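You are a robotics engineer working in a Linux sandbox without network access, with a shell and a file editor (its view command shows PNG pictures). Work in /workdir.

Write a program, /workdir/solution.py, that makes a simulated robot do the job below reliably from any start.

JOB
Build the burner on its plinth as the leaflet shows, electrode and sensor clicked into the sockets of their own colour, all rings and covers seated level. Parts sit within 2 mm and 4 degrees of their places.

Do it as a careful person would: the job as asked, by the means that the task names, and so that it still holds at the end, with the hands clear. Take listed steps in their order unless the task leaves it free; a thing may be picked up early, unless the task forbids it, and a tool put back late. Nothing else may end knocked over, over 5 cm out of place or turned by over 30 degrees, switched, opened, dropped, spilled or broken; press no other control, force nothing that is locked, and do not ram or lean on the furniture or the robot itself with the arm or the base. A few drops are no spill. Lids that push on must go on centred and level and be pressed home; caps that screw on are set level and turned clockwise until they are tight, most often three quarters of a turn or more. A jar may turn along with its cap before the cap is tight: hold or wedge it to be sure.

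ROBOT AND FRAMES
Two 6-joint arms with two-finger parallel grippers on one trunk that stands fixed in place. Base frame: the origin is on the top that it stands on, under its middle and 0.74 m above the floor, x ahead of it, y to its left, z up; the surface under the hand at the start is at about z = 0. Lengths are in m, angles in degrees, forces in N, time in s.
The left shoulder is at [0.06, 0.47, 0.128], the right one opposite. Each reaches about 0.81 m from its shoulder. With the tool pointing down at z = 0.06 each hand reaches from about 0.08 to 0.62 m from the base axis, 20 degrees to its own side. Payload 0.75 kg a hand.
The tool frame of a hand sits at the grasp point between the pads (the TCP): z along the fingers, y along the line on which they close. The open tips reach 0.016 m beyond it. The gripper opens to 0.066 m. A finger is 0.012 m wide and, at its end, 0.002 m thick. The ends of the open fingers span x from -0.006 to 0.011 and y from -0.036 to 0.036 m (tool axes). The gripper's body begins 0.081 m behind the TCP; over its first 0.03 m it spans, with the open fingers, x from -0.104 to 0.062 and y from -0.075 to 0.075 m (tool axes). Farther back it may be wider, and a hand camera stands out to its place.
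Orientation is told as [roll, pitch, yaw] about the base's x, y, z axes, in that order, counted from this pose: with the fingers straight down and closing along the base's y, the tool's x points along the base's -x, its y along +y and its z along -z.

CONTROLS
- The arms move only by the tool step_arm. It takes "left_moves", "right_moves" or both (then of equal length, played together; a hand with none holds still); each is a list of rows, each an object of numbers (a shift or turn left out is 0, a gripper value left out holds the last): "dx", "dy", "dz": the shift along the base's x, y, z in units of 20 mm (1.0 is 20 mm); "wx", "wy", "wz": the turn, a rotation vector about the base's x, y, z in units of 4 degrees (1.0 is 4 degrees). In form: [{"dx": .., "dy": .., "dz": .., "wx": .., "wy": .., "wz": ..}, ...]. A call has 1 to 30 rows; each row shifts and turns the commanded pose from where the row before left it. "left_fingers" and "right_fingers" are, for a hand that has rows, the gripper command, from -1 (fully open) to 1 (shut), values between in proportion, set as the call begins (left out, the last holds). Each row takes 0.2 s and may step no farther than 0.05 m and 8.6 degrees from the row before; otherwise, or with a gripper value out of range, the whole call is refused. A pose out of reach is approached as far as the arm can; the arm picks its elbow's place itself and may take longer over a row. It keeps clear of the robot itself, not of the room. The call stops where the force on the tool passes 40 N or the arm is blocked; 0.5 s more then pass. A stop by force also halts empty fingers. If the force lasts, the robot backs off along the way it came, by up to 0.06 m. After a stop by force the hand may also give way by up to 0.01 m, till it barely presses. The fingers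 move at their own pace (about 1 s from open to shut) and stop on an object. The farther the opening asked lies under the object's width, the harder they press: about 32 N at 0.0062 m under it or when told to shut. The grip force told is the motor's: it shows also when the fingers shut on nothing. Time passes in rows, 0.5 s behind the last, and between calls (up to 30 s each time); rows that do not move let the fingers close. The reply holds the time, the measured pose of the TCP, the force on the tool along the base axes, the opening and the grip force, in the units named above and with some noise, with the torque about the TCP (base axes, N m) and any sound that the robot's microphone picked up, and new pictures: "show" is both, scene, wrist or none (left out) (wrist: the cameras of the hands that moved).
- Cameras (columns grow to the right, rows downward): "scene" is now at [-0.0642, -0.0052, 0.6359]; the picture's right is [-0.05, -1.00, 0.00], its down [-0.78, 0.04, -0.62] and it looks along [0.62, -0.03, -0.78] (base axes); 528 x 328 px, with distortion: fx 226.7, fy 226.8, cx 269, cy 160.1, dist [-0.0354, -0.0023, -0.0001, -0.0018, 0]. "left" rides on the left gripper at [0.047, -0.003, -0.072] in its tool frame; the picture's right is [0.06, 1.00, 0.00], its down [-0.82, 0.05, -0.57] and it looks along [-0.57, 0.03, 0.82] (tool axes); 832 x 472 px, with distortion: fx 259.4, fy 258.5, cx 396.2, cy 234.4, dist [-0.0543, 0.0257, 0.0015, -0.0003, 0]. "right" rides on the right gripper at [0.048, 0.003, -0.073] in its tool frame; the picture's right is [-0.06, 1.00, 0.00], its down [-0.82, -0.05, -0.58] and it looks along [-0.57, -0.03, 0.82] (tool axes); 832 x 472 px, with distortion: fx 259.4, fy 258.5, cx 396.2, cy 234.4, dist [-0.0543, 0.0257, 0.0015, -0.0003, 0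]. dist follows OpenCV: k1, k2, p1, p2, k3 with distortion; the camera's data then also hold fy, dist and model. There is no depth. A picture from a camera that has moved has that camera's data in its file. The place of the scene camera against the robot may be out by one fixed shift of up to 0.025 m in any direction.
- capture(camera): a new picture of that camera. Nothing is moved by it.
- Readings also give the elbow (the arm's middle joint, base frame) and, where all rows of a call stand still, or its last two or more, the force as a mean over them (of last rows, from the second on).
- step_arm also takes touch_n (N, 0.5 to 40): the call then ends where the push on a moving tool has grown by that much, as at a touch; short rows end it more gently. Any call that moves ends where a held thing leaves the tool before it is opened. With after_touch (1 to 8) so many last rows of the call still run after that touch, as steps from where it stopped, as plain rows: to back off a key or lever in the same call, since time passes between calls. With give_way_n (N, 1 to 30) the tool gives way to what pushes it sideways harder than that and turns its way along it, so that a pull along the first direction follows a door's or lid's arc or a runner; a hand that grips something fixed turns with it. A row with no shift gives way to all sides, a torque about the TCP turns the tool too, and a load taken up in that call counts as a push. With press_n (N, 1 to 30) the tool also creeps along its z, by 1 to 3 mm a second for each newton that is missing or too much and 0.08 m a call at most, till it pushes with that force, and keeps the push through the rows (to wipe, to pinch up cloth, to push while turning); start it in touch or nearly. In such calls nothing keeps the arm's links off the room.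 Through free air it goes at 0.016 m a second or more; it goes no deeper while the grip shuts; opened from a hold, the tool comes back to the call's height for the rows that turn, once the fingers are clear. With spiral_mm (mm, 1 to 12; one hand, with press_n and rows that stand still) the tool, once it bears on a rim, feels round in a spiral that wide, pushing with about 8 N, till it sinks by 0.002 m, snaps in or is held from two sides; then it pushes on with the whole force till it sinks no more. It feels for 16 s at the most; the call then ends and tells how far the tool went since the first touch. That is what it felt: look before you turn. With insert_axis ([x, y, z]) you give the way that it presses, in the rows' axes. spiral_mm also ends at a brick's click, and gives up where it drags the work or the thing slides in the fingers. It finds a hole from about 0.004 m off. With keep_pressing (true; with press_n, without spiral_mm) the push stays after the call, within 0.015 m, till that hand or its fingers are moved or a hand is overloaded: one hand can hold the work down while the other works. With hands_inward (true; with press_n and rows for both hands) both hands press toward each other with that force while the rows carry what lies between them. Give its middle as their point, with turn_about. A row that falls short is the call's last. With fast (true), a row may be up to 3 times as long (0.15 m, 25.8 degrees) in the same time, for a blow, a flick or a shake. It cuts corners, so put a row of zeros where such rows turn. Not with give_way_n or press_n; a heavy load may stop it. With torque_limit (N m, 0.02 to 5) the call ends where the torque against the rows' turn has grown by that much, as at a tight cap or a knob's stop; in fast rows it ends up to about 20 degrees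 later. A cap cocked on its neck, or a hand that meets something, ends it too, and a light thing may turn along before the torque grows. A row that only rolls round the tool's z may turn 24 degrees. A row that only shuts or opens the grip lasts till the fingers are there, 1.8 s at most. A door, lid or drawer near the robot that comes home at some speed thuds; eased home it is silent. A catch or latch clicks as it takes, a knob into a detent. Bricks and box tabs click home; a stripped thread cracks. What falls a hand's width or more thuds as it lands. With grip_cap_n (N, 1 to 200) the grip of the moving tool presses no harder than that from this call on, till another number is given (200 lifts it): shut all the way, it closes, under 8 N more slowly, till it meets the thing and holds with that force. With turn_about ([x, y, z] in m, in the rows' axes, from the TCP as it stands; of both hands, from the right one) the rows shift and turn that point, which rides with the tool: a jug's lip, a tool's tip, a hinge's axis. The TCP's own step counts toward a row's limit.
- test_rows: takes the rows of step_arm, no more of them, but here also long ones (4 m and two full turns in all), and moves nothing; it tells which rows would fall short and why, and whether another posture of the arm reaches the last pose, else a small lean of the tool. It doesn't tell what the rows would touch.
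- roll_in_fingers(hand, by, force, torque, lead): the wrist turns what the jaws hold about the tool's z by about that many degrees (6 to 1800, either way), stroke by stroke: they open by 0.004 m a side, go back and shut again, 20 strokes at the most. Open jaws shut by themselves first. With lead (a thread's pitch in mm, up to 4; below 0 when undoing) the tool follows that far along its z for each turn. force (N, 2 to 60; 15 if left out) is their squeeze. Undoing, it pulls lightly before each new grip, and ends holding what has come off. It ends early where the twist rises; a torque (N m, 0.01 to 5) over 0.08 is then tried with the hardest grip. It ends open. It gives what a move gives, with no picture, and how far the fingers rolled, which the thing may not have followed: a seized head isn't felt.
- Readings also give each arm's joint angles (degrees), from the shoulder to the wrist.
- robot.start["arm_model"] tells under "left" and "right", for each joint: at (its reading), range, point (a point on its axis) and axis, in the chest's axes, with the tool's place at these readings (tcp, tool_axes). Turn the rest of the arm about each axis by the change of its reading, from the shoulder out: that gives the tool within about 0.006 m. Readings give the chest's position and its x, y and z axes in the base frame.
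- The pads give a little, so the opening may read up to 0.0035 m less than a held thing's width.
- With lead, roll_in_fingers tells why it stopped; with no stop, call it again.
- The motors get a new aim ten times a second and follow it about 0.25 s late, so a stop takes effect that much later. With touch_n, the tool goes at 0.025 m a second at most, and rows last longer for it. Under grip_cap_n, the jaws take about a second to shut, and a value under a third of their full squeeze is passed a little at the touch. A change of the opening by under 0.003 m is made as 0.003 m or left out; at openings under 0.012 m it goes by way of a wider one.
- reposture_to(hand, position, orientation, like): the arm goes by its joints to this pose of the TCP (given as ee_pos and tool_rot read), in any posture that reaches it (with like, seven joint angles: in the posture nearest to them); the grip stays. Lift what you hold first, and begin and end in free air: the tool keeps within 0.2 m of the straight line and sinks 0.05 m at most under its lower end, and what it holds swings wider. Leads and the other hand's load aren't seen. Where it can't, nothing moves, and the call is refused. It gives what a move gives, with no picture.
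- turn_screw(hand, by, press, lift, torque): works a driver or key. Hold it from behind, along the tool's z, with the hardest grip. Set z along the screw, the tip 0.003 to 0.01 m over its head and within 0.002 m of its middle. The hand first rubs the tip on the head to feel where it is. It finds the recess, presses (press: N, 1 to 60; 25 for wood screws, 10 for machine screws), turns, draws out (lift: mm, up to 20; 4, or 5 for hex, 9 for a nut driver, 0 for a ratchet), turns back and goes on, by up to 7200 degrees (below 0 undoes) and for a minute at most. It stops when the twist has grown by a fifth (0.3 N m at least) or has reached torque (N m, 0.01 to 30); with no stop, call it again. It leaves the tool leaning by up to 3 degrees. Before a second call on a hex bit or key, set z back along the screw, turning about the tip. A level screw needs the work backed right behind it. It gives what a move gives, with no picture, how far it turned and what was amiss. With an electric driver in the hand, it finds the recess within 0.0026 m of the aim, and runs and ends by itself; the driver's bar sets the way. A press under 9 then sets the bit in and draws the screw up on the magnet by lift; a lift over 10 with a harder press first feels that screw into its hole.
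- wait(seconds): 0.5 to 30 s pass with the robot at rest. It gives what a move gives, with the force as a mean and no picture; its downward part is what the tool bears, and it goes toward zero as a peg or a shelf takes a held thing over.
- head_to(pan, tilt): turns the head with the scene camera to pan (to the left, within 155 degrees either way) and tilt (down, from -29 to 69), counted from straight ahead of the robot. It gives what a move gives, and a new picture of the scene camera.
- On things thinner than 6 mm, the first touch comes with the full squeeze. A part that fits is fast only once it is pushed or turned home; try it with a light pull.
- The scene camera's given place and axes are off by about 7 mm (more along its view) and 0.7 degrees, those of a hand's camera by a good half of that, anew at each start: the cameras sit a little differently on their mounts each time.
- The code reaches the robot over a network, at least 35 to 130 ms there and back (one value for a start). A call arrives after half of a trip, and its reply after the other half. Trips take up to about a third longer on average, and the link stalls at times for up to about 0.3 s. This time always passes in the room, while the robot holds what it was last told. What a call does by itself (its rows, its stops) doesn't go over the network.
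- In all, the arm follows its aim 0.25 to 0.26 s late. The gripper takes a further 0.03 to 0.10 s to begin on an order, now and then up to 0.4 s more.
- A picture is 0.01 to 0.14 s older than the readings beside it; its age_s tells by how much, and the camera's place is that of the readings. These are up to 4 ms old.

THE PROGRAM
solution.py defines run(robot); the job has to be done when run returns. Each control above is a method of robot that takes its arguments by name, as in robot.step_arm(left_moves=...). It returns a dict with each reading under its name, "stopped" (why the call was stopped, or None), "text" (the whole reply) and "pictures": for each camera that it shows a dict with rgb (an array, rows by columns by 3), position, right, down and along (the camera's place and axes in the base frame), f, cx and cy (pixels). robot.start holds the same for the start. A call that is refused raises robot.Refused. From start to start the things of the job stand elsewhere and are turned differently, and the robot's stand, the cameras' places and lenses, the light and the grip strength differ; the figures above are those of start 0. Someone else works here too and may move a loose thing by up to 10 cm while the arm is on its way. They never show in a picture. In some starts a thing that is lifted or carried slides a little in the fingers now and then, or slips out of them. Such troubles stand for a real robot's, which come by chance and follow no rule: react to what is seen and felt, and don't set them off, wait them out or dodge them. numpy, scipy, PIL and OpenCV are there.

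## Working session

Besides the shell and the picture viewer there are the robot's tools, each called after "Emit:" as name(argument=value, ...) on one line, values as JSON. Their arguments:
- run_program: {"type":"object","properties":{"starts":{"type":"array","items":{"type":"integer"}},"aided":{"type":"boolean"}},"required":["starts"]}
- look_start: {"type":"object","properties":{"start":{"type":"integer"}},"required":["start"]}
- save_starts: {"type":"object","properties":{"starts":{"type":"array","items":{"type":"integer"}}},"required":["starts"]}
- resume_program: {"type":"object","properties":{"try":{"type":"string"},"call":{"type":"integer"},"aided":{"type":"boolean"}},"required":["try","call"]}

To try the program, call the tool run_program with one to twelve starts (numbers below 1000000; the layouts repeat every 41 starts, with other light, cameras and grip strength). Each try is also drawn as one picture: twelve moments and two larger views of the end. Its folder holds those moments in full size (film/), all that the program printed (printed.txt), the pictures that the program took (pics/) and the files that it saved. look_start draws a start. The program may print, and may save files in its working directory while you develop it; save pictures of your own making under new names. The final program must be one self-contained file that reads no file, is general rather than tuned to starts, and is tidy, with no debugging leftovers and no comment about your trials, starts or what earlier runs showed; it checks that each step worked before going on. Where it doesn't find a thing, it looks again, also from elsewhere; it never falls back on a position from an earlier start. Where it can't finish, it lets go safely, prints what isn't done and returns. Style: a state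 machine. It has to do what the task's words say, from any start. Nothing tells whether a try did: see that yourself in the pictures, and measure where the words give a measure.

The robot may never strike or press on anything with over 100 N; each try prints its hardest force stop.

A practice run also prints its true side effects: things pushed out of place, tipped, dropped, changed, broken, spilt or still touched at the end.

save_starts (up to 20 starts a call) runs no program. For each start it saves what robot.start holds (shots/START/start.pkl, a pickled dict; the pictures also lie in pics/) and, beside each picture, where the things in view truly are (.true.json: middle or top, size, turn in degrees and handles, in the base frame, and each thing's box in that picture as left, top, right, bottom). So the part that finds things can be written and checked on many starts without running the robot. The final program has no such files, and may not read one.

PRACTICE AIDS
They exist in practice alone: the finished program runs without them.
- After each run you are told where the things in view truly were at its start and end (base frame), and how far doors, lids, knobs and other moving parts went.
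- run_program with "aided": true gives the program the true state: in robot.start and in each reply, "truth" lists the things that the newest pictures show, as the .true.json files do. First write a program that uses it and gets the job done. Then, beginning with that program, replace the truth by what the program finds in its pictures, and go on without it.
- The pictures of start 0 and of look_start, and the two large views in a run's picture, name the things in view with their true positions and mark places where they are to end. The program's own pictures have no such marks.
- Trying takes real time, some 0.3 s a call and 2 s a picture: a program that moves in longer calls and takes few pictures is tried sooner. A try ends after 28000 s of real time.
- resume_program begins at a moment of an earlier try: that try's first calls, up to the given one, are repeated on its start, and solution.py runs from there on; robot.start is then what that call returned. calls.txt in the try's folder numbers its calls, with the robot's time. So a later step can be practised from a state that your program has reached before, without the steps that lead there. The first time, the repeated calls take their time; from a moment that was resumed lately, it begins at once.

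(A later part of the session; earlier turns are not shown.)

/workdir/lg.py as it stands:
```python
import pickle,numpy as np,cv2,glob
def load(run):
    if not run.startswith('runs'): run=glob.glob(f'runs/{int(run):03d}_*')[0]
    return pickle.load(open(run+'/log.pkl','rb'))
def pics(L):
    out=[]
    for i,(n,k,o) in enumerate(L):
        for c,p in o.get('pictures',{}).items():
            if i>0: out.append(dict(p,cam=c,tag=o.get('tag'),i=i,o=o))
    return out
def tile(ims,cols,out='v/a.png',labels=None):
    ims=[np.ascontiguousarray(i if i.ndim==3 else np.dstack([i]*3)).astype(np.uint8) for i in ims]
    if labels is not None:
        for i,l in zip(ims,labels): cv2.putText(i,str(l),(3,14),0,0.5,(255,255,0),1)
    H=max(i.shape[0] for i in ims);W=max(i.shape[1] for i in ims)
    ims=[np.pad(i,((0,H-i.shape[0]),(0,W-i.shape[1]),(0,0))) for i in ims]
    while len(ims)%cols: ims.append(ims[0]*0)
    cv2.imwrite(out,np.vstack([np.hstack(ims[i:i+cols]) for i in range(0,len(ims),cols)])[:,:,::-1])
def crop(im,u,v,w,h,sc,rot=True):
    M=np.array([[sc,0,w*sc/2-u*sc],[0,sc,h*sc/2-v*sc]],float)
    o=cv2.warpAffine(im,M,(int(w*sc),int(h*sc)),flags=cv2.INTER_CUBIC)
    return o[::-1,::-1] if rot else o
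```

```bash
cd /workdir && cat src/i_plan.py src/j_job.py
```

```text
# ---------------------------------------------------------------- choosing how to grip and how to set down

PAD = np.array([3.0, 0, 11.0]) * MM
HOVER = 0.06
LET_GO = 3.5 * MM


class Room:
    """Rates poses of a hand by how easily the arm reaches them and how much room there is round it."""

    GAPS = ((1, 12.0), (2, 3.0), (3, 1.0), (5, 0.3))

    def __init__(self, table, without=None):
        self.chart = table.chart
        relief = table.relief(without)
        self.reliefs = [cv2.dilate(relief, cv2.getStructuringElement(cv2.MORPH_ELLIPSE, (2 * cells + 1,) * 2))
                        for cells, _ in self.GAPS]

    def crowding(self, tools, opening):
        fingers, body = (points @ tools[:, :3, :3].transpose(0, 2, 1) + tools[:, None, :3, 3] for points in hand_points(opening))
        cells, costs = self.chart.cells(fingers), 0
        for relief, (_, weight) in zip(self.reliefs, self.GAPS):
            depths = (relief[cells] - fingers[..., 2] + 1.5 * MM).clip(0, 4 * MM) / (4 * MM)
            costs = costs + weight * (depths.max(1) + 4 * depths.mean(1))
        low = (self.reliefs[-1][self.chart.cells(body)] - body[..., 2]).max(1) + 0.015
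        far = (body[..., 0] - 0.72 * body[..., 2]).max(1) - 0.46
        return costs + (low.clip(0) / 0.005) ** 2 + (far.clip(0) / 0.03) ** 2

    @staticmethod
    def strain(arm, tools):
        joints, margins = arm.solve(tools)
        above = tools.copy()
        above[:, 2, 3] += HOVER
        margins = np.minimum(margins, arm.solve(above, joints)[1])
        costs = (12 * DEG / margins.clip(DEG)) ** 2 + (joints[:, 3] / (35 * DEG)) ** 2 + (joints[:, 5] / (110 * DEG)) ** 2
        return np.where(margins > 2 * DEG, costs, np.inf)


def spun(frame, angles):
    return np.array([frame @ level_pose(0, 0, 0, angle) for angle in angles])


def grips_on(part):
    """Ways to hold the part, as poses of the tool in its frame, each with a cost; the fingers close along its y."""
    lying = tilt_of(part.frame) > 45 * DEG
    leans = np.arange(-60, 61, 5) if lying else np.arange(-30, 31, 6)
    for flip in (0, np.pi) if part.grip_point[1] else (0,):
        for lean in leans * DEG:
            for back in (0, 3.5 * MM) if lying else (0,):
                grip = hand_pose(part.grip_point, flip, -lean) @ pose(-PAD - UP * back)
                yield grip, ((lean - part.lean) / (18 * DEG)) ** 2 + back / (2 * MM)


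def plan_grasps(table, part):
    """Ways (arm, tool pose in the part's frame, opening) to take the part so that it can be set down, best first."""
    spins = np.arange(0, 360, 7.5) * DEG
    before, after = Room(table), Room(table, part)
    seats = spun(table.bench.plinth @ pose(part.seat), spins)
    openings = [min(part.width + 2 * spare * MM, WIDEST) for spare in (7, 4.5, 3)]
    plans = []
    for grip, cost in grips_on(part):
        picks, places = spun(part.frame, spins) @ grip, seats @ grip
        crowding = np.array([before.crowding(picks, opening) + index for index, opening in enumerate(openings)])
        setting = after.crowding(places, part.width + 2 * LET_GO)
        for arm in table.bench.arms:
            placing = setting + after.strain(arm, places)
            costs = cost + crowding.min(0) + before.strain(arm, picks) + (placing if part.shape is HEAD else placing.min())
            plans += [(costs[i], arm, level_pose(0, 0, 0, spins[i]) @ grip, openings[crowding[:, i].argmin()])
                      for i in np.argsort(costs)[:3] if np.isfinite(costs[i])]
    plans.sort(key=lambda plan: plan[0])
    trace('plans', [(round(float(c), 1), a.side, round(tilt_of(g @ pose(axes=FINGERS_DOWN)) / DEG), round(o / MM)) for c, a, g, o in plans[:4]])
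    return [plan[1:] for plan in plans]


def plan_seats(table, part, arm, held):
    """The part's poses in the plinth's frame in which the arm can set it down as it holds it, best first."""
    spins = np.zeros(1) if part.shape is HEAD else np.arange(0, 360, 5) * DEG
    seats = spun(pose(part.seat), spins)
    tools, room = table.bench.plinth @ seats @ inverse(held), Room(table, part)
    costs = room.crowding(tools, part.width + 2 * LET_GO) + room.strain(arm, tools)
    trace('seats', np.round(np.sort(costs)[:3], 1))
    return [seats[i] for i in np.argsort(costs) if np.isfinite(costs[i])]


# ---------------------------------------------------------------- the job

class Job:
    """The state machine: each state is a method that returns the next one, or raises Trouble."""

    def __init__(self, robot):
        self.robot = robot
        self.bench = Bench(robot)
        self.table = Table(self.bench)
        self.part = self.arm = None
        self.held = None
        self.seat = None
        self.plinth = None

    def run(self):
        state = self.calibrate
        while state:
            trace('==', state.__name__, self.part and self.part.name)
            try:
                state = state()
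            except Trouble as trouble:
                trace('TROUBLE', trouble)
                print(trouble)
                return

    def calibrate(self):
        self.bench.find_plinth()
        for arm in self.bench.arms:
            self.bench.true_arm(arm)
        self.bench.turn_to_sockets()
        self.table.assign_sockets()
        return self.survey

    def survey(self):
        views = [view for arm in self.bench.arms for view in self.bench.survey(arm)]
        self.table.find_fixtures(views)
        self.table.search_all(views)
        return self.choose

    def choose(self):
        self.part = next((part for part in self.table.parts if not part.placed), None)
        return self.inspect if self.part else self.finish

    def inspect(self):
        """Measure how the part lies, from two sides."""
        part, bench = self.part, self.bench
        if part.frame is None:
            raise Trouble('it was not found')
        self.arm = arm = plan_grasps(self.table, part)[0][0]
        bench.make_way(arm)
        place, views = part.middle(), []
        for side_lean in (18, -18):
            goal = bench.station(arm, place, 0.085, 0, 8, side_lean)
            if arm.allows(goal):
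                arm.swing(goal, **arm.fingers(WIDEST))
                views.append(arm.look())
        views = self.table.cluttered(views)
        seen = part.examine(place, self.table.floors(part, place), views, 9 * MM)
        trace('inspect', round(seen.match, 2), seen.tint, (part.middle(seen.frame) - place) / MM, seen.frame[:3, 3], round(tilt_of(seen.frame) / DEG, 1))
        trace_draw(views, part.shape, seen.frame)
        if seen.match < 0.25:
            raise Trouble('it is not where it was seen')
        part.frame = seen.frame
        return self.grasp

    def grasp(self):
        part = self.part
        back = pose(-UP * (part.shape.height - part.grip_point[2] + 12 * MM))
        for arm, grip, opening in plan_grasps(self.table, part)[:12]:
            goal = part.frame @ grip
            if arm.allows(shifted(goal @ back, UP * 0.035), goal):
                break
        else:
            raise Trouble('it is out of reach')
        self.arm = arm
        self.bench.make_way(arm)
        arm.swing(shifted(goal @ back, UP * 0.035), **arm.fingers(opening))
        arm.glide(goal @ back)
        views = self.table.cluttered([arm.look()])
        seen = part.confirm(part.frame, views, [1.5 * MM, 1.5 * MM, 0.5 * MM] + [DEG] * 3)
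        trace('last look', round(seen.match, 2), seen.tint, fmt(gap(seen.frame, part.frame)))
        trace_draw(views, part.shape, seen.frame)
        if seen.match < 0.22:
            raise Trouble('it was moved')
        part.frame = seen.frame
        goal = part.frame @ grip
        arm.settle(goal @ back, across=MM, height=3 * MM, angle=1.5 * DEG)
        arm.glide(goal, 6 * MM)
        arm.settle(goal, across=0.7 * MM, angle=1.2 * DEG)
        self.held = inverse(arm.tool()) @ part.frame
        arm.grip(0, in_touch=True)
        self.check_hold()
        return self.lift

    def check_hold(self):
        if not -4 * MM < self.arm.opening - self.part.width < 3 * MM:
            raise Trouble('it is not between the fingers')

    def travel_height(self):
        return max(self.table.burner().height, 0.058) + 0.025

    def lift(self):
        arm = self.arm
        start = arm.tool()
        arm.glide(shifted(start, UP * 0.015), 4 * MM, in_touch=True)
        arm.glide(shifted(start, UP * (self.travel_height() - self.part.frame[2, 3])))
        self.check_hold()
        self.measure_hold(arm.look())
        return self.bring

    def measure_hold(self, view):
        """Measure how the part sits in the fingers."""
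        views = [view.seen_from(self.arm.tool(view.joints))]
        seen = fit(self.part.shape, self.held, views, [2 * MM, MM, 2 * MM] + [3 * DEG] * 3)
        trace('hold', round(seen.match, 2), seen.count, fmt(gap(seen.frame, self.held)))
        trace_draw(views, self.part.shape, seen.frame)
        self.held = seen.frame

    def measure_plinth(self, view, in_the_way):
        seen = fit(self.table.burner(), self.plinth, [view.behind(in_the_way)], [3 * MM, 3 * MM, MM] + [0.5 * DEG] * 3)
        trace('plinth', round(seen.match, 2), seen.count, fmt(gap(seen.frame, self.plinth)))
        trace_draw([view.behind(in_the_way)], self.table.burner(), seen.frame, self.seat[:3, 3])
        if seen.match < 0.25:
            raise Trouble('the plinth was moved')
        self.plinth = seen.frame

    def target(self, height):
        """The part's pose straight over its seat, with its foot at that height."""
        return self.plinth @ shifted(self.seat, UP * (height - self.seat[2, 3]))

    def tool_at(self, height):
        return self.target(height) @ inverse(self.held)

    def offset(self):
        """The held part's pose against its seat, in the plinth's axes."""
        return gap(inverse(self.plinth) @ self.arm.tool() @ self.held, self.seat)

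    def bring(self):
        arm, part = self.arm, self.part
        self.plinth = self.bench.plinth
        for self.seat in plan_seats(self.table, part, arm, self.held)[:36:3]:
            if arm.allows(self.tool_at(self.travel_height()), self.tool_at(part.seat[2])):
                break
        else:
            raise Trouble('its place is out of reach')
        arm.swing(self.tool_at(self.travel_height()))
        self.check_hold()
        return self.align

    def look_at_both(self):
        view = self.arm.look()
        self.check_hold()
        self.measure_hold(view)
        self.measure_plinth(view, (self.part.shape, self.arm.tool() @ self.held))

    def align(self):
        arm, part = self.arm, self.part
        self.look_at_both()
        arm.glide(self.tool_at(part.entry + 12 * MM))
        arm.glide(self.tool_at(part.entry + 5 * MM), 4 * MM)
        self.look_at_both()
        arm.settle(self.target(part.entry + 2.5 * MM), self.held, across=0.4 * MM)
        self.look_at_both()
        trace('aligned', fmt(self.offset()))
        return self.insert

    def insert(self):
        arm, part = self.arm, self.part
        reply = arm.glide(self.tool_at(part.seat[2] - 3 * MM), 2 * MM, in_touch=True)
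        trace('inserted', fmt(self.offset()), arm.force, [l for l in reply['text'].split('\n') if 'ound' in l])
        if part.shape is PIN:
            for force in (6, 12, 18, 24):
                reply = arm.press(force)
                trace('pressed', force, fmt(self.offset()), arm.force, [l for l in reply['text'].split('\n') if 'ound' in l])
                if 'click' in reply['text']:
                    break
        trace_(self.measure_hold(arm.look(in_touch=True)))
        trace('in', fmt(self.offset()))
        arm.relax()
        trace('relaxed', fmt(self.offset()), arm.force)
        return self.release

    def release(self):
        arm, part = self.arm, self.part
        arm.grip(part.width + 2 * LET_GO, in_touch=True)
        trace('let go', fmt(self.offset()), arm.force)
        arm.glide(arm.tool() @ pose(-UP * (part.shape.height - part.grip_point[2] + 15 * MM)), 6 * MM)
        self.held = None
        return self.verify

    def verify(self):
        arm, part = self.arm, self.part
        arm.glide(shifted(arm.tool(), UP * 0.025), **arm.fingers(WIDEST))
        view = arm.look()
        self.measure_plinth(view, (part.shape, self.plinth @ self.seat))
        views = [view.behind((self.table.burner(), self.plinth))]
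        seen = part.confirm(self.plinth @ self.seat, views, [2 * MM] * 3 + [3 * DEG] * 3)
        trace('verify', round(seen.match, 2), seen.tint, fmt(gap(inverse(self.plinth) @ seen.frame, self.seat)))
        trace_draw(views, part.shape, seen.frame)
        part.placed = True
        return self.choose

    def finish(self):
        for arm in self.bench.arms:
            self.bench.park(arm)


def run(robot):
    Job(robot).run()
```

```bash
cd /workdir && cat ex10.py ex11.py sh.py dv.py t12.py; ls runs
```

```text
def heard(reply): return [l[:230] for l in reply['text'].split('\n') if not l.startswith(('left', 'right', 'chest', 'head p', 'clock', 'stops so'))]
class Ex(Job):
    def calibrate(s):
        s.rng=np.random.default_rng(int(abs(s.robot.start['left_ee_pos'][0])*1e4));b=s.bench
        b.find_plinth();arm=b.arms[1];R=[]
        for k in range(60):
            p=np.array([s.rng.uniform(.11,.22),s.rng.uniform(-.15,.15),s.rng.uniform(.015,.1)]);h=arm.heading(p)
            g=pose(p,turn(UP*h)@turn(np.r_[s.rng.uniform(-25,25),s.rng.uniform(-30,10),0]*DEG)@turn(UP*s.rng.uniform(-150,150)*DEG)@FINGERS_DOWN)
            q,m=arm.solve(g)
            if m>2*DEG:
                t=s.robot.test_rows(right_moves=arm.rows_to([q],split=False)[0])['text'];R.append((g,q,t))
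        pickle.dump(R,open('trunk.pkl','wb'))
        b.true_arm(arm);b.turn_to_sockets();s.table.assign_sockets()
        views=b.survey(arm);s.table.find_fixtures(views);s.table.search(s.table.parts[0],views)
        return s.choose
    def bring(s):
        arm,part=s.arm,s.part;s.plinth=s.bench.plinth;s.held0=s.held
        for k in range(10):
            radial=k>=5
            seats=plan_seats(s.table,part,arm,s.held)[:50]
            s.seat=min(seats,key=lambda f:abs(arm.solve(s.plinth@f@inverse(s.held))[0][5]/DEG-(-90 if radial else 0)))
            arm.swing(s.tool_at(s.travel_height()));s.align()
            h=arm.heading(s.target(0)[:3,3]);r,t=np.array([np.cos(h),np.sin(h),0]),np.array([-np.sin(h),np.cos(h),0])
            off=[(0,0),(0,0),(2.2,0),(0,2.2),(-2.2,0)][k%5]
            arm.settle(shifted(s.target(part.entry+2.5*MM),(off[0]*r+off[1]*t)*MM),s.held,across=.4*MM)
            def o():
                g=s.offset();v=s.plinth[:3,:3]@g[:3];return np.round(np.array([v@r,v@t,v[2]])/MM,1),np.round([arm.force@r,arm.force@t,arm.force[2]],1)
            trace('EX',k,'radial' if radial else 'tang','before',*o())
            opt=dict(spiral_mm=3) if k%5 else {}
            reply=s.robot.step_arm(right_moves=[{}]*(12 if not opt else 2),press_n=12,insert_axis=[0,0,-1],**opt);arm.read(reply)
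            trace('EX',k,opt,'after',*o(),heard(reply))
            reply=s.robot.wait(seconds=1);arm.read(reply);trace('EX   wait',*o(),heard(reply))
            arm.aim=arm.joints;arm.command=nudged(arm.reading,-arm.sag)
            arm.look(in_touch=True)
            reply=arm.glide(shifted(arm.tool(),UP*.015),3*MM,in_touch=True);trace('EX   up',*o(),heard(reply))
            reply=arm.glide(shifted(arm.tool(),UP*.03));trace('EX   up',*o(),heard(reply))
            s.check_hold()
def run(robot): Ex(robot).run()
def run(robot):
    b=Bench(robot)
    for a in b.arms: b.park(a)
    arm=b.arms[1];p=np.array([.32,-.03,.11]);h=arm.heading(p);goal=hand_pose(p,h,-12*DEG)
    arm.swing(shifted(goal,UP*.05));arm.glide(goal);q0=arm.solve(goal)[0];arm.sag=np.zeros(6);R=[]
    def go(tag,aims):
        arm.send(aims,in_touch=True);R.append((tag,np.array(aims[-1]),arm.joints,arm.reading))
    up=arm.solve(shifted(goal,UP*.025))[0];rng=np.random.default_rng(0)
    go('x',[q0])
    for j in (1,2,4):
        for s in list(range(1,11))+list(range(9,-11,-1))+list(range(-9,1)):
            q=q0.copy();q[j]+=s*DEG*(.3 if j==1 else .15);go(('stair',j),[q])
    for n in (2,5,12):
        for k in range(6):
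            t=arm.solve(shifted(goal,np.r_[rng.uniform(-1,1,2),rng.uniform(-1,1)]*MM*(k>1)))[0]
            go('up',[(q0+up)/2,up]);go(('down',n),[up+(t-up)*(i+1)/n for i in range(n)])
    for k in range(8):
        t=arm.solve(shifted(goal,np.r_[rng.uniform(-1,1,2),rng.uniform(-1,1)]*MM*(k>1)))[0];A=np.array([.5,2.5,1.2,.7,.9,.7])*DEG
        go('shake',[t+A*f for f in (1,-.85,.7,-.55,.42,-.3,.2,-.1,0)])
    for k in range(10):
        t=arm.solve(shifted(goal,np.r_[rng.uniform(-1,1,2),rng.uniform(-1,1)]*MM*(k>1)))[0];A=np.array([.6,-3.5,-2,.8,1.5,.8])*DEG
        go('hook',[t+A*f for f in (1,1,.6,.25,0)])
    pickle.dump((R,h),open('fr.pkl','wb'))
# sh.py run start first last [cols] : overlays drawn by the program between these calls
import sys,pickle,glob,numpy as np,cv2
from lg import tile,crop
d=f'runs/{int(sys.argv[1]):03d}_start{sys.argv[2]}';L=pickle.load(open(d+'/log.pkl','rb'));D=pickle.load(open(d+'/drawn.pkl','rb'))
a,b=int(sys.argv[3]),int(sys.argv[4]);cols=int(sys.argv[5]) if len(sys.argv)>5 else 4;W=1760//cols;ims=[];lab=[]
for call,side,pts,c,r in D:
    if a<=call<=b:
        w=2*r*1.15;sc=W/w;im=L[call][2]['pictures'][side]['rgb']
        im=np.ascontiguousarray((255*(crop(np.float32(im),*c,w,w,sc,False).clip(0,255)/255)**.65).astype(np.uint8))
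        for p in pts: cv2.circle(im,tuple(int(x) for x in (p-c+w/2)*sc*16),12,(0,255,255),-1,cv2.LINE_AA,4)
        ims.append(im[::-1,::-1]);lab.append(call)
tile(ims,cols,labels=lab)
# development helpers on top of the solution's sources
import glob,pickle,json,sys,time,os
def trace(*a): pass
def trace_tint(s,t): s.tint=np.round(t,2)
FOUND=[]
def trace_search(p,s): FOUND.append((p,s))
def trace_draw(*a): pass
def trace_(*a): pass
def trace_view(v): pass
def trace_spots(f):
    global SPOTS;SPOTS=f
for f in sorted(glob.glob('/workdir/src/*.py')): exec(compile(open(f).read(),f,'exec'))
from lg import load,pics,tile,crop
np.set_printoptions(precision=2,suppress=True,linewidth=170)
def toolT(s,h): return pose(s[h+'_ee_pos'],Rotation.from_euler('xyz',s[h+'_tool_rot'],degrees=True).as_matrix()@FINGERS_DOWN)
def draw(view,items,centre,w,h,sc,gam=.7,rot=True):
    u,v=view.pixels(np.array(centre,float)) if len(centre)==3 else centre
    im=np.ascontiguousarray((255*(crop(view.image,u,v,w,h,sc,False).clip(0,255)/255)**gam).astype(np.uint8))
    for shape,frame in items:
        for a in view.pixels(carry(frame,view.outline(shape,frame)[0])):
            cv2.circle(im,(int((a[0]-u+w/2)*sc*16),int((a[1]-v+h/2)*sc*16)),13,(0,255,255),-1,cv2.LINE_AA,4)
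    return im[::-1,::-1] if rot else im
def fmt(g): return str(np.round(g[:3]/MM,1))+str(np.round(g[3:]/DEG,2))
def truth0(i):
    T={}
    for f in glob.glob(f'/workdir/shots/{i}/pics/*.true.json'):
        for t in json.load(open(f))['things']: T[t['name']]=t
    return T
class Fake:
    def __init__(s,L): s.start=L[0][2]
def views_of(L,arms):
    V=[]
    for i,(n,k,o) in enumerate(L):
        if n=='step_arm' and o.get('pictures'):
            for c,p in o['pictures'].items():
                a=[a for a in arms if a.side==c][0];a.read(o);v=View(p);v.arm,v.joints,v.opening,v.call=a,a.joints,a.opening,i;a.place(v);V.append(v)
    return V
def ld(run,start): return pickle.load(open(f'/workdir/runs/{int(run):03d}_start{start}/log.pkl','rb'))
def bench(run,st):
    L=ld(run,st);b=Bench(Fake(L));c,b.plinth=pickle.load(open(f'/workdir/cal/{st}.pkl','rb'))
    for a,x in zip(b.arms,c): a.offsets,a.flange,a.mount=x
    return b,views_of(L,b.arms),L
from dv import *
run,st,side,a,b=int(sys.argv[1]),int(sys.argv[2]),sys.argv[3],int(sys.argv[4]),int(sys.argv[5])
L=ld(run,st);arm=Arm(Fake(L),side);arm.read(L[a][2]);q=arm.joints;lag=np.zeros(6)
for i in range(a+1,b+1):
    n,k,o=L[i]
    if n!='step_arm' or side+'_moves' not in k: continue
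    J=arm.kinematics(q)[1];d=np.zeros(6)
    for r in k[side+'_moves']: d+=np.array([r.get(x,0)*s for x,s in zip(('dx','dy','dz','wx','wy','wz'),[.02]*3+[4*DEG]*3)])
    arm.read(o);J=arm.kinematics((q+arm.joints)/2)[1];dc=np.linalg.solve(J,d);dq=arm.joints-q;q=arm.joints;lag+=dc-dq
    tau=-arm.kinematics(q)[1].T@np.r_[arm.force,o[side+'_ft_torque']]
    print(i,len(k[side+'_moves']),'|'.join('%5.2f %5.2f %5.2f %5.2f'%(dc[j]/DEG,dq[j]/DEG,lag[j]/DEG,tau[j]/Arm.STIFFNESS[j]/DEG) for j in (0,1,2,4)))
002_start1
005_start0
006_start0
007_start35
008_start3
008_start35
009_start35
010_start35
011_start35
012_start3
012_start35
013_start35
014_start0
014_start14
014_start16
014_start17
014_start18
014_start2
014_start20
014_start23
014_start26
014_start30
014_start34
014_start6
015_start0
015_start34
016_start0
016_start14
016_start34
016_start6
017_start14
017_start34
017_start6
```

```bash
cd /workdir && ls runs/015_start0 runs/015_start0/film | head -40; cut -c1-260 runs/015_start0/notes.txt | grep -v '^   ' | head -120
```

```text
runs/015_start0:
calls.txt
drawn.pkl
film
film.png
log.pkl
notes.txt
pics
printed.txt
solution.py

runs/015_start0/film:
00_0s.png
01_13s.png
02_30s.png
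03_44s.png
04_62s.png
05_83s.png
06_100s.png
07_134s.png
08_158s.png
09_177s.png
10_213s.png
11_243s.png
0 0.0 == calibrate None
1 3.8 swing left [  0.   -0.8 -10.8][ 1.43  0.82 -0.08] q [ 14. -33. 116.   1.  96.  14.]
2 6.0 swing right [ 1.6  1.  -4.2][0.03 0.7  0.  ] q [ 16. -33. 117.  -0.  96.  15.]
3 7.1 scene 0.7151798779331328 [ 0.327 -0.021  0.012] 88.72841287613252
5 12.0 swing left [ 3.4 -1.2 15.3][-1.7  -1.07  0.17] q [62. 27. 59.  0. 84. 20.]
8 15.9 swing left [0.7 1.6 5.3][-0.59  0.01  0.17] q [62. 39. 44. -0. 93. 80.]
9 16.7 mount left 0.89 [-5.7  2.5  9.1][ 0.13 -0.07 -0.04]
9 16.7 bearing left 0.64 654 [  1.4 -34.6  10. ][-4.69 -0.18  1.55]
9 16.7 bearing left 0.65 591 [  0.9 -33.2   6.9][-4.46 -0.14  1.34]
9 16.7 adjust [ 0.329 -0.027] 89.69 [-0.    0.27  0.22 -2.04  3.62 -0.73] [-1.4  0.1  0. ][0.09 0.08 0.01] [0. 0. 0. 0. 0. 0.] [0. 0. 0.][0. 0. 0.] 
11 19.8 swing left [2.2 0.1 8.2][-1.22 -0.1   0.11] q [ 71.  55.  25. -17. 100.  96.]
14 24.6 swing left [0.6 0.3 4.3][ 0.06 -0.68 -0.02] q [62. 17. 95.  3. 34. 10.]
17 30.2 swing left [-1.1 -1.   4.9][-1.21 -0.4   0.13] q [ 61.  51.  31.   2.  95. -80.]
20 34.6 swing left [-0.4 -0.  14.3][-0.28 -0.82  0.33] q [ 52.  39.  56.  22.  77. -32.]
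21 35.4 mount left 0.89 [-5.7  2.5  9.1][ 0.16 -0.09 -0.05]
21 35.4 bearing left 0.63 616 [ 1.  -1.8  2.2][-0.06 -0.06 -0.07]
21 35.4 bearing left 0.57 629 [-1.3  0.3  0.9][0.2  0.43 0.01]
21 35.4 bearing left 0.68 569 [-0.7 -2.   1. ][-0.08 -0.14  0.04]
21 35.4 bearing left 0.65 591 [-1.5 -0.4  0.8][ 0.26  0.21 -0.09]
21 35.4 adjust [ 0.329 -0.03 ] 89.16 [-0.03  1.16 -1.   -1.93  3.93 -1.29] [-0.7 -0.  -1.2][ 0.14 -0.    0.02] [0. 0. 0. 0. 0. 0.] [0. 0. 0.][0. 0. 0.] 
23 43.7 swing left [  0.8  -0.1 -18.5][ 1.68  1.88 -0.31] q [ 15. -35. 116.   3.  93.  16.]
25 47.4 swing right [ 1.8 -0.8 12.2][ 1.06 -0.17  0.17] q [59. 16. 74. -1. 78. 21.]
28 51.3 swing right [ 2.4 -1.6  6. ][ 0.96 -0.22 -0.29] q [59. 27. 64. -0. 84. 80.]
29 52.1 mount right 0.88 [ 2.7  2.7 -1.7][ 0.13  0.19 -0.22]
29 52.1 bearing right 0.7 659 [ 21.3 -16.2  -4.4][-3.69 -3.17  0.51]
29 52.1 bearing right 0.66 616 [ 19.  -13.9  -3.6][-3.68 -3.    0.74]
29 52.1 adjust [ 0.335 -0.027] 89.82 [-0.7   1.16 -1.   -1.94  3.93 -1.31] [-0.7 -0.  -1.2][ 0.14 -0.    0.02] [-0.98 -0.21 -0.4   4.62 -0.71 -1.08] [ 0.1 -0.6 -0.1][-0.2  -0.04 -0.01] 
31 56.0 swing right [1.3 1.9 5.6][ 1.04 -0.45 -0.04] q [50. 38. 57. 13. 91. 81.]
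34 61.2 swing right [-0.1 -0.5 -1.7][-0.54 -0.13 -0.08] q [ 59.  10. 106.  -4.  36.  11.]
37 66.7 swing right [-0.4  0.3  4.1][ 0.19 -0.54 -0.1 ] q [ 59.  36.  60.  -4.  86. -79.]
40 70.7 swing right [-1.1 -0.3  2.3][-0.    0.1  -0.32] q [ 69.  29.  73. -25.  76.  -5.]
41 71.5 mount right 0.88 [ 2.7  2.7 -1.7][ 0.13  0.25 -0.23]
41 71.5 bearing right 0.62 574 [0.5 0.3 1.8][ 0.25 -0.16  0.01]
41 71.5 bearing right 0.65 630 [ 2.4 -1.2 -0. ][-0.38  0.01 -0.44]
41 71.5 bearing right 0.66 587 [1.4 0.1 0.6][-0.    0.36 -0.06]
41 71.5 bearing right 0.59 580 [ 1.4 -1.3 -0.5][-0.28  0.12 -0.35]
41 71.5 adjust [ 0.336 -0.026] 89.45 [-0.77  1.16 -0.99 -2.01  3.99 -1.71] [-0.7  0.  -1.4][ 0.18 -0.03  0.02] [-0.59 -0.29 -0.17  4.05 -1.04 -0.28] [-0.2 -0.4 -0.2][-0.37 -0.03 -0.  ] 
41 71.5 quarter 89.45255155011081 [np.float64(0.5), np.float64(0.3), np.float64(0.06), np.float64(0.25)]
41 71.5 sockets [0.18 0.42]
41 71.5 == survey None
43 79.9 swing right [  0.6  -1.2 -12.9][-1.34  1.17  0.1 ] q [ 16. -33. 116.  -3.  98.  16.]
45 83.0 swing left [1.4 0.3 3.8][-1.13 -0.14 -0.56] q [60.  3. 82. 10. 98. 63.]
48 86.3 swing left [ 2.2 -1.1 -4.3][ 0.54  0.36 -0.13] q [ 48. -26. 109.   6.  96.  50.]
51 89.2 swing left [ 2.3 -1.3  5.9][-0.54 -1.3   0.32] q [33. -8. 94.  2. 91. 34.]
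54 91.4 swing left [-0.5  1.2 -4.5][0.36 0.62 0.27] q [ 35. -12.  98.  -7.  77.  37.]
56 94.5 swing left [ 1.2 -1.3 -3.1][0.66 0.93 0.19] q [ 16. -35. 119.   2.  91.  17.]
58 97.4 swing right [ 0.8 -0.7  8.5][ 1.1  -0.56  0.28] q [ 60.   4.  81.   4. 102.  61.]
61 100.5 swing right [ 0.6  0.2 -6.7][-0.39  0.45  0.08] q [ 48. -24. 107.  -1. 102.  48.]
64 103.3 swing right [1.6 0.2 5.8][ 0.61 -1.51  0.05] q [33. -6. 93. -4. 97. 33.]
67 105.8 swing right [ 0.2 -0.4  0.1][-0.09  0.11  0.23] q [ 35. -11.  97. -13.  82.  36.]
68 106.6 fixtures 3 0.46 [ 0.409 -0.378 -0.001]
68 106.6 search black ring 0.59 (array([ 0.414, -0.281,  0.018]), 1)
68 106.6 search spoked head 0.4 (array([0.469, 0.296, 0.02 ]), 2)
68 106.6 search brass ring 0.46 (array([0.299, 0.319, 0.022]), 1)
68 106.6 search black cover 0.51 (array([ 0.252, -0.234,  0.021]), 4)
68 106.6 search brass crown 0.52 (array([ 0.379, -0.474,  0.009]), 2)
68 106.6 search mixing tube 0.44 (array([0.155, 0.088, 0.02 ]), 2)
68 106.6 search spark electrode 0.38 (array([ 0.439, -0.378,  0.035]), 0)
68 106.6 search flame sensor 0.48 (array([ 0.379, -0.379,  0.035]), 1)
68 106.6 == choose None
68 106.6 == inspect spark electrode
68 106.6 plans [(1.5, 'right', 12, 24), (1.5, 'right', 12, 24), (1.5, 'right', 12, 24), (1.7, 'right', 18, 24)]
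70 130.0 swing right [ 1.3 -0.4  5.1][-0.43 -0.53  0.18] q [  0.   6. 109.  18.  65. -23.]
73 133.2 swing right [1.4 1.7 4.4][ 0.18 -0.55 -0.15] q [ 28.   6. 109. -26.  66.  23.]
74 134.0 inspect 0.51 [1.28 0.27] [-0.167  0.183  2.564] [ 0.439 -0.378  0.015] 0.8
74 134.0 == grasp spark electrode
74 134.0 plans [(1.5, 'right', 12, 24), (1.5, 'right', 12, 24), (1.5, 'right', 12, 24), (1.7, 'right', 18, 24)]
76 137.5 swing right [0.5 1.4 1.2][-0.37 -0.04  0.21] q [ 12.   1. 112.   0.  56. -20.]
78 139.5 last look 0.57 [1.78 0.25] [ 0.4  0.3 -0.1][ 0.55 -0.23  0.01]
84 144.2 settle [2.8, 1.1, 1.8, 1.3, 1.2, 1.4, 0.7] [0.6 0.2 2.2][-0.12 -0.16  0.07]
86 146.9 settle [1.9, 1.0] [ 0.6 -0.4  0.3][ 0.33 -0.15 -0.27]
87 147.9 grip 0 0.0086
87 147.9 == lift spark electrode
90 151.8 hold 0.29 70 [ 1.7  0.  -1.5][ 0.92  1.98 -0.2 ]
90 151.8 == bring spark electrode
90 151.8 seats [0.2 0.2 0.2]
92 155.3 swing right [-0.8  1.1  4.7][1.27 0.01 0.16] q [57. 21. 85. -3. 63. -4.]
92 155.3 == align spark electrode
93 156.0 hold 0.33 71 [ 0.5  0.1 -0.7][-0.17  0.09  0.04]
93 156.0 plinth 0.67 522 [ 0.1 -0.2  0.3][-0.11 -0.13 -0.05]
96 158.7 hold 0.35 72 [ 0.6  0.2 -0.3][-0.24  0.53  0.06]
96 158.7 plinth 0.61 425 [ 0.1 -0.2  0. ][-0.05  0.   -0.06]
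104 165.2 settle [3.1, 2.2, 1.9, 1.8, 1.2, 1.1, 1.2, 1.4, 1.6] [ 0.6 -0.3  0.5][ 0.43 -0.82  0.05]
105 165.9 hold 0.23 72 [-0.1  0.9  0.7][-1.37 -0.12  0.36]
105 165.9 plinth 0.61 399 [-0.2  0.3  0.2][ 0.09 -0.03  0.  ]
105 165.9 aligned [ 0.7  1.1 11.1][ 2.06 -0.28 -0.08]
105 165.9 == insert spark electrode
106 168.2 inserted [-0.3  0.3  1.8][-0.28 -0.13 -0.21] [ 2.3  3.7 17. ] []
107 169.7 pressed 6 [-0.4  0.2  1.5][-0.38 -0.32 -0.32] [ 7.  11.4 23.8] []
108 171.3 pressed 12 [-1.4  0.7 -0.5][-0.31 -0.25 -0.38] [ 6.7  9.1 25. ] []
109 173.0 !! stopped in row 5 (right hand): the force on the tool passed its limit at 40 N (the readings are from after the stop); the commanded pose is now the measured one ['stops so far: 1, the hardest at 40 N', 'stopped in row 5 (right hand): the force on 
109 173.0 pressed 18 [-2.6  1.7 -4.4][-0.   -0.21 -0.51] [-3.6 -4.7 -2.8] []
110 174.4 !! stopped in row 5 (right hand): the force on the tool passed its limit at 53 N (the readings are from after the stop); the commanded pose is now the measured one ['heard: pop', 'stops so far: 2, the hardest at 53 N', 'stopped in row 5 (right hand):
110 174.4 pressed 24 [-2.8  1.9 -4.5][ 0.   -0.43 -0.65] [-5.2 -6.5 -2.3] []
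111 175.2 hold 0.2 70 [-0.2  0.3  0.1][-0.34 -0.39  0.09]
111 175.2 in [-2.4  2.1 -4.4][ 0.12 -0.93 -0.65]
112 176.2 relaxed [-2.3  2.  -4.2][ 0.09 -0.98 -0.65] [-0.6 -2.4 -1.1]
112 176.2 == release spark electrode
113 177.2 grip 0.0172 0.0176
113 177.2 let go [-2.1  1.9 -4.1][ 0.07 -1.   -0.65] [ 0.1 -0.9  0.1]
114 179.1 == verify spark electrode
116 181.1 plinth 0.67 699 [-0.2 -0.  -0.3][-0.04 -0.03  0.07]
116 181.1 verify 0.5 [1.07 0.21] [ 0.3 -0.3 -0.7][-0.03 -0.29  0.  ]
116 181.1 == choose spark electrode
116 181.1 == inspect flame sensor
116 181.1 plans [(1.7, 'right', 12, 24), (1.7, 'right', 12, 24), (1.7, 'right', 12, 24), (1.9, 'right', 6, 24)]
118 185.4 swing right [ -2.2  -1.5 -12.6][-0.54  0.92  0.35] q [  0.  -6. 119.  18.  66. -25.]
121 188.8 swing right [ 2.5 -1.3 -1.4][ 0.38  0.27 -0.56] q [ 34.  -5. 121. -27.  65.  27.]
122 189.6 inspect 0.49 [0.68 0.66] [-0.029  0.231  2.013] [ 0.379 -0.378  0.014] 1.2
122 189.6 == grasp flame sensor
122 189.6 plans [(1.7, 'right', 12, 24), (1.7, 'right', 12, 24), (1.7, 'right', 12, 24), (1.9, 'right', 6, 24)]
124 193.3 swing right [ 1.3 -0.4 -3. ][-0.71  0.23  0.24] q [ 13. -10. 124.   2.  55. -27.]
126 195.4 last look 0.59 [0.91 0.67] [ 0.4  0.4 -0.1][ 0.73 -0.16  0.01]
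128 197.1 settle [2.0, 1.5, 0.3] [-0.1 -0.2 -0. ][-0.17  0.47 -0.13]
135 203.7 settle [4.6, 1.7, 1.4, 4.1, 1.5, 1.0, 0.6] [-0.  -0.4 -0.6][-0.48  0.43 -0.04]
136 204.9 grip 0 0.0086
136 204.9 == lift flame sensor
139 208.8 hold 0.47 71 [0.5 0.8 0.5][-0.5   0.55  0.11]
139 208.8 == bring flame sensor
139 208.8 seats [0.2 0.2 0.2]
```

View /workdir/start0/pics/000_scene.png

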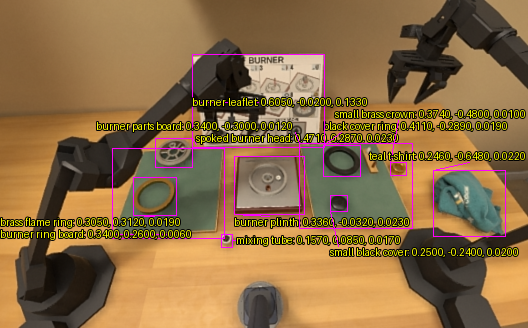

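```bash
cd /workdir && grep -h 'EX' runs/016_start0/notes.txt | cut -c1-330 | head -40; echo; cat runs/015_start0/notes.txt | tail -30 | cut -c1-400
```

```text
119 92.9 EX 0 tang before [-0.   0.3 13.7] [11.7 -0.9 -3.3]
120 95.9 EX 0 {} after [ 2.9 -0.3 -0.7] [-0.8 -0.5 18. ] ['heard: snap']
121 97.5 EX   wait [ 2.9 -0.3 -0.7] [-1.1  0.2 17.6] []
123 100.1 EX   up [ 0.1  0.1 -0.8] [ -5.3   0.7 -12.1] []
124 101.3 EX   up [-7.2  0.8  3.6] [ -6.3   0.7 -18. ] []

158 230.9 hold 0.26 69 [-0.4  0.3 -0.5][-0.41 -1.15  0.09]
158 230.9 in [-1.5  1.1 -6.8][ 0.3  -2.29 -0.02]
159 231.9 relaxed [-1.5  1.1 -6.7][ 0.23 -2.25 -0.04] [ 1.5  3.1 -1.9]
159 231.9 == release flame sensor
160 232.9 grip 0.0172 0.0176
160 232.9 let go [-1.4  1.2 -6.6][ 0.16 -2.23 -0.05] [ 1.3  2.2 -1.4]
161 234.9 == verify flame sensor
163 236.9 plinth 0.65 771 [-0.5 -0.1 -0.1][ 0.03 -0.03  0.18]
163 236.9 verify 0.57 [0.65 0.57] [ 0.9 -0.4 -1.1][-0.19 -0.47 -0.  ]
163 236.9 == choose flame sensor
163 236.9 == inspect mixing tube
163 236.9 plans [(1.2, 'right', 12, 41), (1.2, 'right', 12, 41), (1.3, 'right', 12, 41), (1.5, 'left', 12, 41)]
165 239.9 swing right [-0.1 -1.2  2.2][0.25 0.25 0.55] q [ 72.  40.  57.  15.  80. -11.]
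167 240.7 allows right hand would fall short: row 4, 5, 6, 7 (row 4: the arm would meet the robot's body; short by 0.009 m and 7.0 degrees; no clear posture reaches the last pose from here)
167 240.7 inspect 0.71 [1.2  0.47] [ 0.018  1.839 -4.972] [ 0.155  0.09  -0.002] 0.7
167 240.7 == grasp mixing tube
167 240.7 plans [(1.3, 'right', 12, 41), (1.3, 'right', 12, 41), (1.3, 'right', 12, 41), (1.6, 'right', 6, 41)]
168 240.7 allows right hand would fall short: row 4, 7 (row 4: the arm would meet the robot's body; short by 0.007 m and 5.0 degrees; no clear posture reaches the last pose from here; it does with the tool turned by [-1.0, 15.0, 3.0] degrees about the base axes)
169 240.7 allows right hand would fall short: row 3, 4, 7 (row 3: the arm would meet the robot's body; short by 0.003 m and 2.0 degrees; no clear posture reaches the last pose from here; it does with the tool turned by [1.0, 15.0, 3.0] degrees about the base axes)
170 240.7 allows right hand would fall short: row 3, 4, 7 (row 3: the arm would meet the robot's body; short by 0.004 m and 3.0 degrees; no clear posture reaches the last pose from here; it does with the tool turned by [3.0, 14.0, 3.0] degrees about the base axes)
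171 240.7 allows right hand would fall short: row 4, 7 (row 4: the arm would meet the robot's body; short by 0.007 m and 5.0 degrees; no clear posture reaches the last pose from here; it does with the tool turned by [10.0, 11.0, 2.0] degrees about the base axes)
172 240.7 allows right hand would fall short: row 3, 4, 7 (row 3: the arm would meet the robot's body; short by 0.003 m and 2.0 degrees; no clear posture reaches the last pose from here; it does with the tool turned by [1.0, 15.0, 2.0] degrees about the base axes)
173 240.7 allows right hand would fall short: row 3, 4 (row 3: the arm would meet the robot's body; short by 0.004 m and 3.0 degrees; no clear posture reaches the last pose from here; it does with the tool turned by [3.0, 15.0, 2.0] degrees about the base axes)
174 240.7 allows left hand would fall short: row 11, 12, 13, 14, 15, 16, 17 (row 11: the arm would meet the other arm; short by 0.024 m and 4.0 degrees; no clear posture reaches the last pose from here; it does with the tool turned by [-14.0, 5.0, -1.0] degrees about the base axes)
175 240.7 allows left hand would fall short: row 11, 12, 13, 14, 15, 16, 17 (row 11: the arm would meet the other arm; short by 0.03 m and 5.0 degrees; no clear posture reaches the last pose from here; it does with the tool turned by [-27.0, 14.0, -3.0] degrees about the base axes)
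176 240.7 allows right hand would fall short: row 5, 7, 8 (row 5: the arm would meet the robot's body; short by 0.005 m and 4.0 degrees; no clear posture reaches the last pose from here; it does with the tool turned by [-1.0, 14.0, 5.0] degrees about the base axes)
177 240.7 allows left hand would fall short: row 11, 12, 13, 14, 15, 16, 17 (row 11: the arm would meet the other arm; short by 0.037 m and 7.0 degrees; no clear posture reaches the last pose from here; it does with the tool turned by [-15.0, -3.0, 0.0] degrees about the base axes)
178 240.7 allows right hand would fall short: row 4, 5, 7, 8 (row 4: the arm would meet the robot's body; short by 0.005 m and 4.0 degrees; no clear posture reaches the last pose from here; it does with the tool turned by [1.0, 14.0, 5.0] degrees about the base axes)
179 240.7 allows left hand would fall short: row 12, 13, 14, 15, 16, 17 (row 12: the arm would meet the other arm; short by 0.025 m and 2.0 degrees; no clear posture reaches the last pose from here; it does with the tool turned by [-12.0, 8.0, -4.0] degrees about the base axes)
179 240.7 TROUBLE it is out of reach
```

```bash
cd /workdir && cat t13.py t11.py; python3 t13.py 2>&1 | head -120
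```

```text
from dv import *
np.set_printoptions(linewidth=220)
for st in (34,6,14):
    R,h=pickle.load(open(f'runs/017_start{st}/fr.pkl','rb'));arm=Arm(Fake(ld(17,st)),'right');print('start',st)
    for j in (1,2,4):
        q0=R[0][1][j];print(' j',j,' '.join('%.2f'%((r[2][j]-q0)/DEG) for r in R if r[0]==('stair',j)))
    Rz=turn(-UP*h)
    for tag in (('down',2),('down',5),('down',12),'shake','hook'):
        S=[r for r in R if r[0]==tag];E=np.array([Rz@(r[3][:3,3]-arm.kinematics(r[1])[0][:3,3])/MM for r in S]);Q=np.array([(r[2]-r[1])/DEG for r in S])
        print(' ',tag,'rad',np.round(E[:,0],1),'tan sd %.2f'%E[1:,1].std(),'z',np.round(E[:,2],1),'q',Q[1:].mean(0)[[1,2,4]],Q[1:].std(0)[[1,2,4]])
from dv import *
R=[];
for st in (0,34,14,6):
    L=ld(16,st);arm=Arm(Fake(L),'right')
    for g,q,t in pickle.load(open(f'runs/016_start{st}/trunk.pkl','rb')):
        R.append((g,q,"robot's body" in t,'fall short' in t))
print(len(R),sum(r[2] for r in R),sum(r[3] for r in R));print(t[:300])
print(arm.pivots,arm.model_tool[:3,3])
y=np.array([r[2] for r in R]);G=np.array([r[0] for r in R])
def score(d):
    o=np.argsort(d);e=[(y[o[:k]]==0).sum()+(y[o[k:]]==1).sum() for k in range(len(d))];k=np.argmin(e);return min(e),round(d[o[k]],3),round(d[y].max(),3),round(d[~y].min(),3)
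f,body=hand_points(.066)
db=np.array([np.hypot(*carry(g,body)[:,:2].T).min() for g in G]);print('body',score(db))
for back in (0,.05,.1,.15,.2,.25):
    w=G[:,:3,3]-back*G[:,:3,2];d=np.hypot(*w[:,:2].T);
    seg=np.min([np.hypot(*(w[:,:2]+(arm.pivots[0,:2]-w[:,:2])*s).T) for s in np.linspace(0,.5,20)],0)
    print(back,score(d),score(seg))
from scipy.optimize import differential_evolution
def model(p):
    pts=np.array([[p[0],0,p[1]],[p[2],0,p[3]]]);W=pts@G[:,:3,:3].transpose(0,2,1)+G[:,None,:3,3];d=np.hypot(W[...,0]-p[6],W[...,1])
    return np.minimum(d[:,0]-p[4],d[:,1]-p[5])
r=differential_evolution(lambda p:np.log1p(np.exp(np.where(y,1,-1)*model(p)/.003)).sum(),[(-.1,.1),(-.3,0),(-.1,.1),(-.3,0),(0,.2),(0,.2),(-.08,.05)],seed=1,maxiter=150)
print(np.round(r.x/MM),r.fun,score(model(r.x)))
start 34
 j 1 0.64 0.65 0.66 0.88 1.22 1.39 1.67 2.06 2.37 2.51 2.58 2.59 2.60 2.59 2.59 2.60 2.54 2.51 2.18 1.85 1.75 1.24 1.06 0.75 0.55 0.13 -0.20 -0.50 -1.10 -1.13 -1.16 -1.19 -1.19 -1.23 -1.23 -1.24 -1.23 -0.99 -0.49 -0.39
 j 2 0.32 0.75 0.83 0.85 0.84 0.86 1.18 1.40 1.57 1.70 1.74 1.72 1.45 1.43 1.38 1.06 0.91 0.84 0.65 0.40 0.38 0.08 0.02 -0.06 -0.17 -0.33 -0.68 -0.69 -0.84 -0.86 -0.88 -0.89 -0.95 -0.74 -0.68 -0.58 -0.56 -0.48 -0.23 0.14
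 j 4 0.34 0.39 0.39 0.87 0.86 0.90 0.99 1.03 1.32 1.57 1.67 1.81 1.79 1.71 1.30 1.28 1.24 0.69 0.73 0.72 0.33 0.32 0.32 -0.10 -0.16 -0.16 -0.57 -0.57 -0.90 -1.00 -1.00 -0.99 -0.96 -0.99 -0.99 -0.59 -0.59 -0.55 -0.14 -0.09
  ('down', 2) rad [-0.9 -1.5 -2.  -1.8 -1.5 -1.4] tan sd 0.57 z [-2.4 -2.1 -1.7  0.3 -2.7 -1.1] q [ 0.22 -0.18  0.7 ] [0.12 0.05 0.04]
  ('down', 5) rad [-1.4 -1.2 -1.6 -1.5 -1.1 -1.6] tan sd 0.17 z [-1.6 -0.9 -2.3 -0.  -0.2 -0.3] q [ 0.17 -0.21  0.67] [0.09 0.06 0.04]
  ('down', 12) rad [-2.3 -1.1 -1.7 -1.5 -1.7 -2. ] tan sd 0.66 z [-1.8 -0.7 -1.6 -1.3 -0.9 -0.9] q [ 0.09 -0.    0.46] [0.06 0.1  0.07]
  shake rad [-3.4 -2.9 -2.6 -3.1 -2.3 -4.2 -2.8 -2.9] tan sd 0.60 z [-9.5 -7.9 -7.4 -8.8 -8.8 -7.6 -7.9 -7.4] q [0.6  0.42 0.22] [0.12 0.11 0.11]
  hook rad [-1.  -1.4 -1.9 -0.9 -0.7 -1.4 -0.7 -0.7 -0.9 -0.8] tan sd 0.65 z [2.5 2.8 3.1 3.  2.7 2.4 1.7 2.5 2.5 2.7] q [-0.26 -0.1   0.47] [0.09 0.15 0.14]
start 6
 j 1 0.44 0.43 0.44 0.82 0.96 1.40 1.84 1.88 2.12 2.42 2.46 2.46 2.47 2.51 2.50 2.49 2.44 2.42 2.24 2.04 1.67 1.43 1.08 0.63 0.60 0.43 0.07 -0.41 -0.79 -1.07 -1.10 -1.13 -1.17 -1.17 -1.17 -1.19 -1.19 -1.13 -0.76 -0.45
 j 2 0.67 0.91 1.00 0.99 1.05 1.57 1.70 1.75 2.07 2.03 2.07 2.07 2.05 2.03 1.75 1.60 1.52 1.42 1.32 1.09 1.02 0.79 0.34 0.29 0.28 -0.12 -0.56 -0.62 -0.63 -0.63 -0.63 -0.64 -0.32 -0.34 -0.33 -0.15 0.28 0.28 0.50 0.51
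 j 4 0.12 0.09 0.11 0.43 0.48 0.48 0.92 0.93 1.11 1.63 1.63 1.27 1.27 1.26 1.26 0.79 0.79 0.80 0.61 0.60 0.09 0.09 -0.21 -0.21 -0.22 -0.76 -0.77 -1.04 -1.10 -1.10 -1.10 -1.14 -1.14 -1.20 -1.20 -0.73 -0.70 -0.40 -0.41 -0.41
  ('down', 2) rad [-1.7 -2.5 -1.8 -1.5 -3.  -2.8] tan sd 0.65 z [-2.9 -4.  -2.4 -0.8 -5.9 -3.1] q [0.09 0.4  0.12] [0.11 0.14 0.09]
  ('down', 5) rad [-2.5 -1.7 -2.  -2.2 -0.9 -2.3] tan sd 0.24 z [-3.9 -1.9 -3.4 -1.3 -0.5 -1.7] q [-0.01  0.3   0.14] [0.09 0.14 0.07]
  ('down', 12) rad [-1.9 -2.4 -1.5 -2.1 -2.9 -2.5] tan sd 0.66 z [-2.8 -3.2 -1.3 -2.5 -3.6 -1.8] q [-0.08  0.57 -0.1 ] [0.07 0.17 0.09]
  shake rad [-5.1 -3.9 -4.5 -3.2 -4.2 -4.8 -4.8 -5.5] tan sd 0.90 z [-10.2  -9.8  -9.   -9.1  -9.4  -9.9  -8.2  -9.5] q [ 0.45  0.92 -0.04] [0.12 0.16 0.12]
  hook rad [-1.1 -0.9 -0.9 -1.1 -1.9 -2.4 -1.8 -1.6 -2.1 -1.7] tan sd 0.43 z [1.4 1.2 1.4 2.5 3.5 0.7 3.6 2.7 2.4 2.8] q [-0.41  0.2   0.24] [0.12 0.2  0.21]
start 14
 j 1 0.76 0.79 0.78 1.08 1.15 1.68 1.91 2.01 2.39 2.55 2.90 2.90 2.89 2.90 2.85 2.82 2.80 2.68 2.27 1.96 1.90 1.56 1.21 0.57 0.50 0.14 -0.13 -0.27 -0.68 -0.81 -0.83 -0.87 -0.90 -0.90 -0.89 -0.89 -0.88 -0.79 -0.67 -0.11
 j 2 0.31 0.34 0.74 0.76 0.95 1.17 1.36 1.45 1.93 1.98 1.96 1.91 1.85 1.61 1.59 1.45 1.30 1.25 1.13 0.64 0.40 0.37 0.38 0.24 -0.25 -0.46 -0.47 -0.50 -0.73 -1.17 -1.26 -1.25 -0.76 -0.67 -0.65 -0.55 -0.22 -0.18 -0.12 0.00
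 j 4 0.26 0.28 0.28 0.44 0.51 0.79 0.79 1.51 1.54 1.59 1.59 1.59 1.58 1.08 1.02 1.02 1.02 1.01 0.40 0.40 0.40 -0.09 -0.10 -0.11 -0.11 -0.59 -0.58 -0.59 -1.10 -1.10 -1.10 -1.16 -1.16 -1.19 -0.50 -0.47 -0.47 -0.50 -0.50 0.08
  ('down', 2) rad [-1.5 -0.5 -2.  -2.1 -1.3 -1.2] tan sd 0.44 z [-3.  -1.5 -2.4 -1.3 -2.9 -1.7] q [ 0.29 -0.19  0.66] [0.12 0.15 0.07]
  ('down', 5) rad [-1.4 -2.4 -1.8 -2.  -1.5 -1.1] tan sd 0.20 z [-2.8 -3.6 -3.1 -1.3 -1.7 -0. ] q [ 0.22 -0.08  0.59] [0.08 0.14 0.08]
  ('down', 12) rad [-1.3 -0.8 -1.5 -1.3 -2.3 -1.2] tan sd 0.33 z [-2.4 -1.1 -2.6 -2.2 -2.4 -0.1] q [ 0.18 -0.03  0.44] [0.07 0.12 0.08]
  shake rad [-3.8 -4.1 -3.7 -3.2 -4.6 -4.4 -5.  -3.8] tan sd 0.52 z [ -7.9 -10.5  -8.6 -10.6  -9.2  -7.8  -9.7  -9. ] q [0.55 0.76 0.09] [0.14 0.15 0.1 ]
  hook rad [-2.1 -1.7 -2.2 -2.2 -2.1 -3.  -1.  -1.5 -2.  -2.8] tan sd 0.84 z [1.9 1.  2.2 2.6 2.4 1.8 2.  2.2 2.7 2.3] q [-0.39  0.19  0.37] [0.13 0.19 0.11]
```

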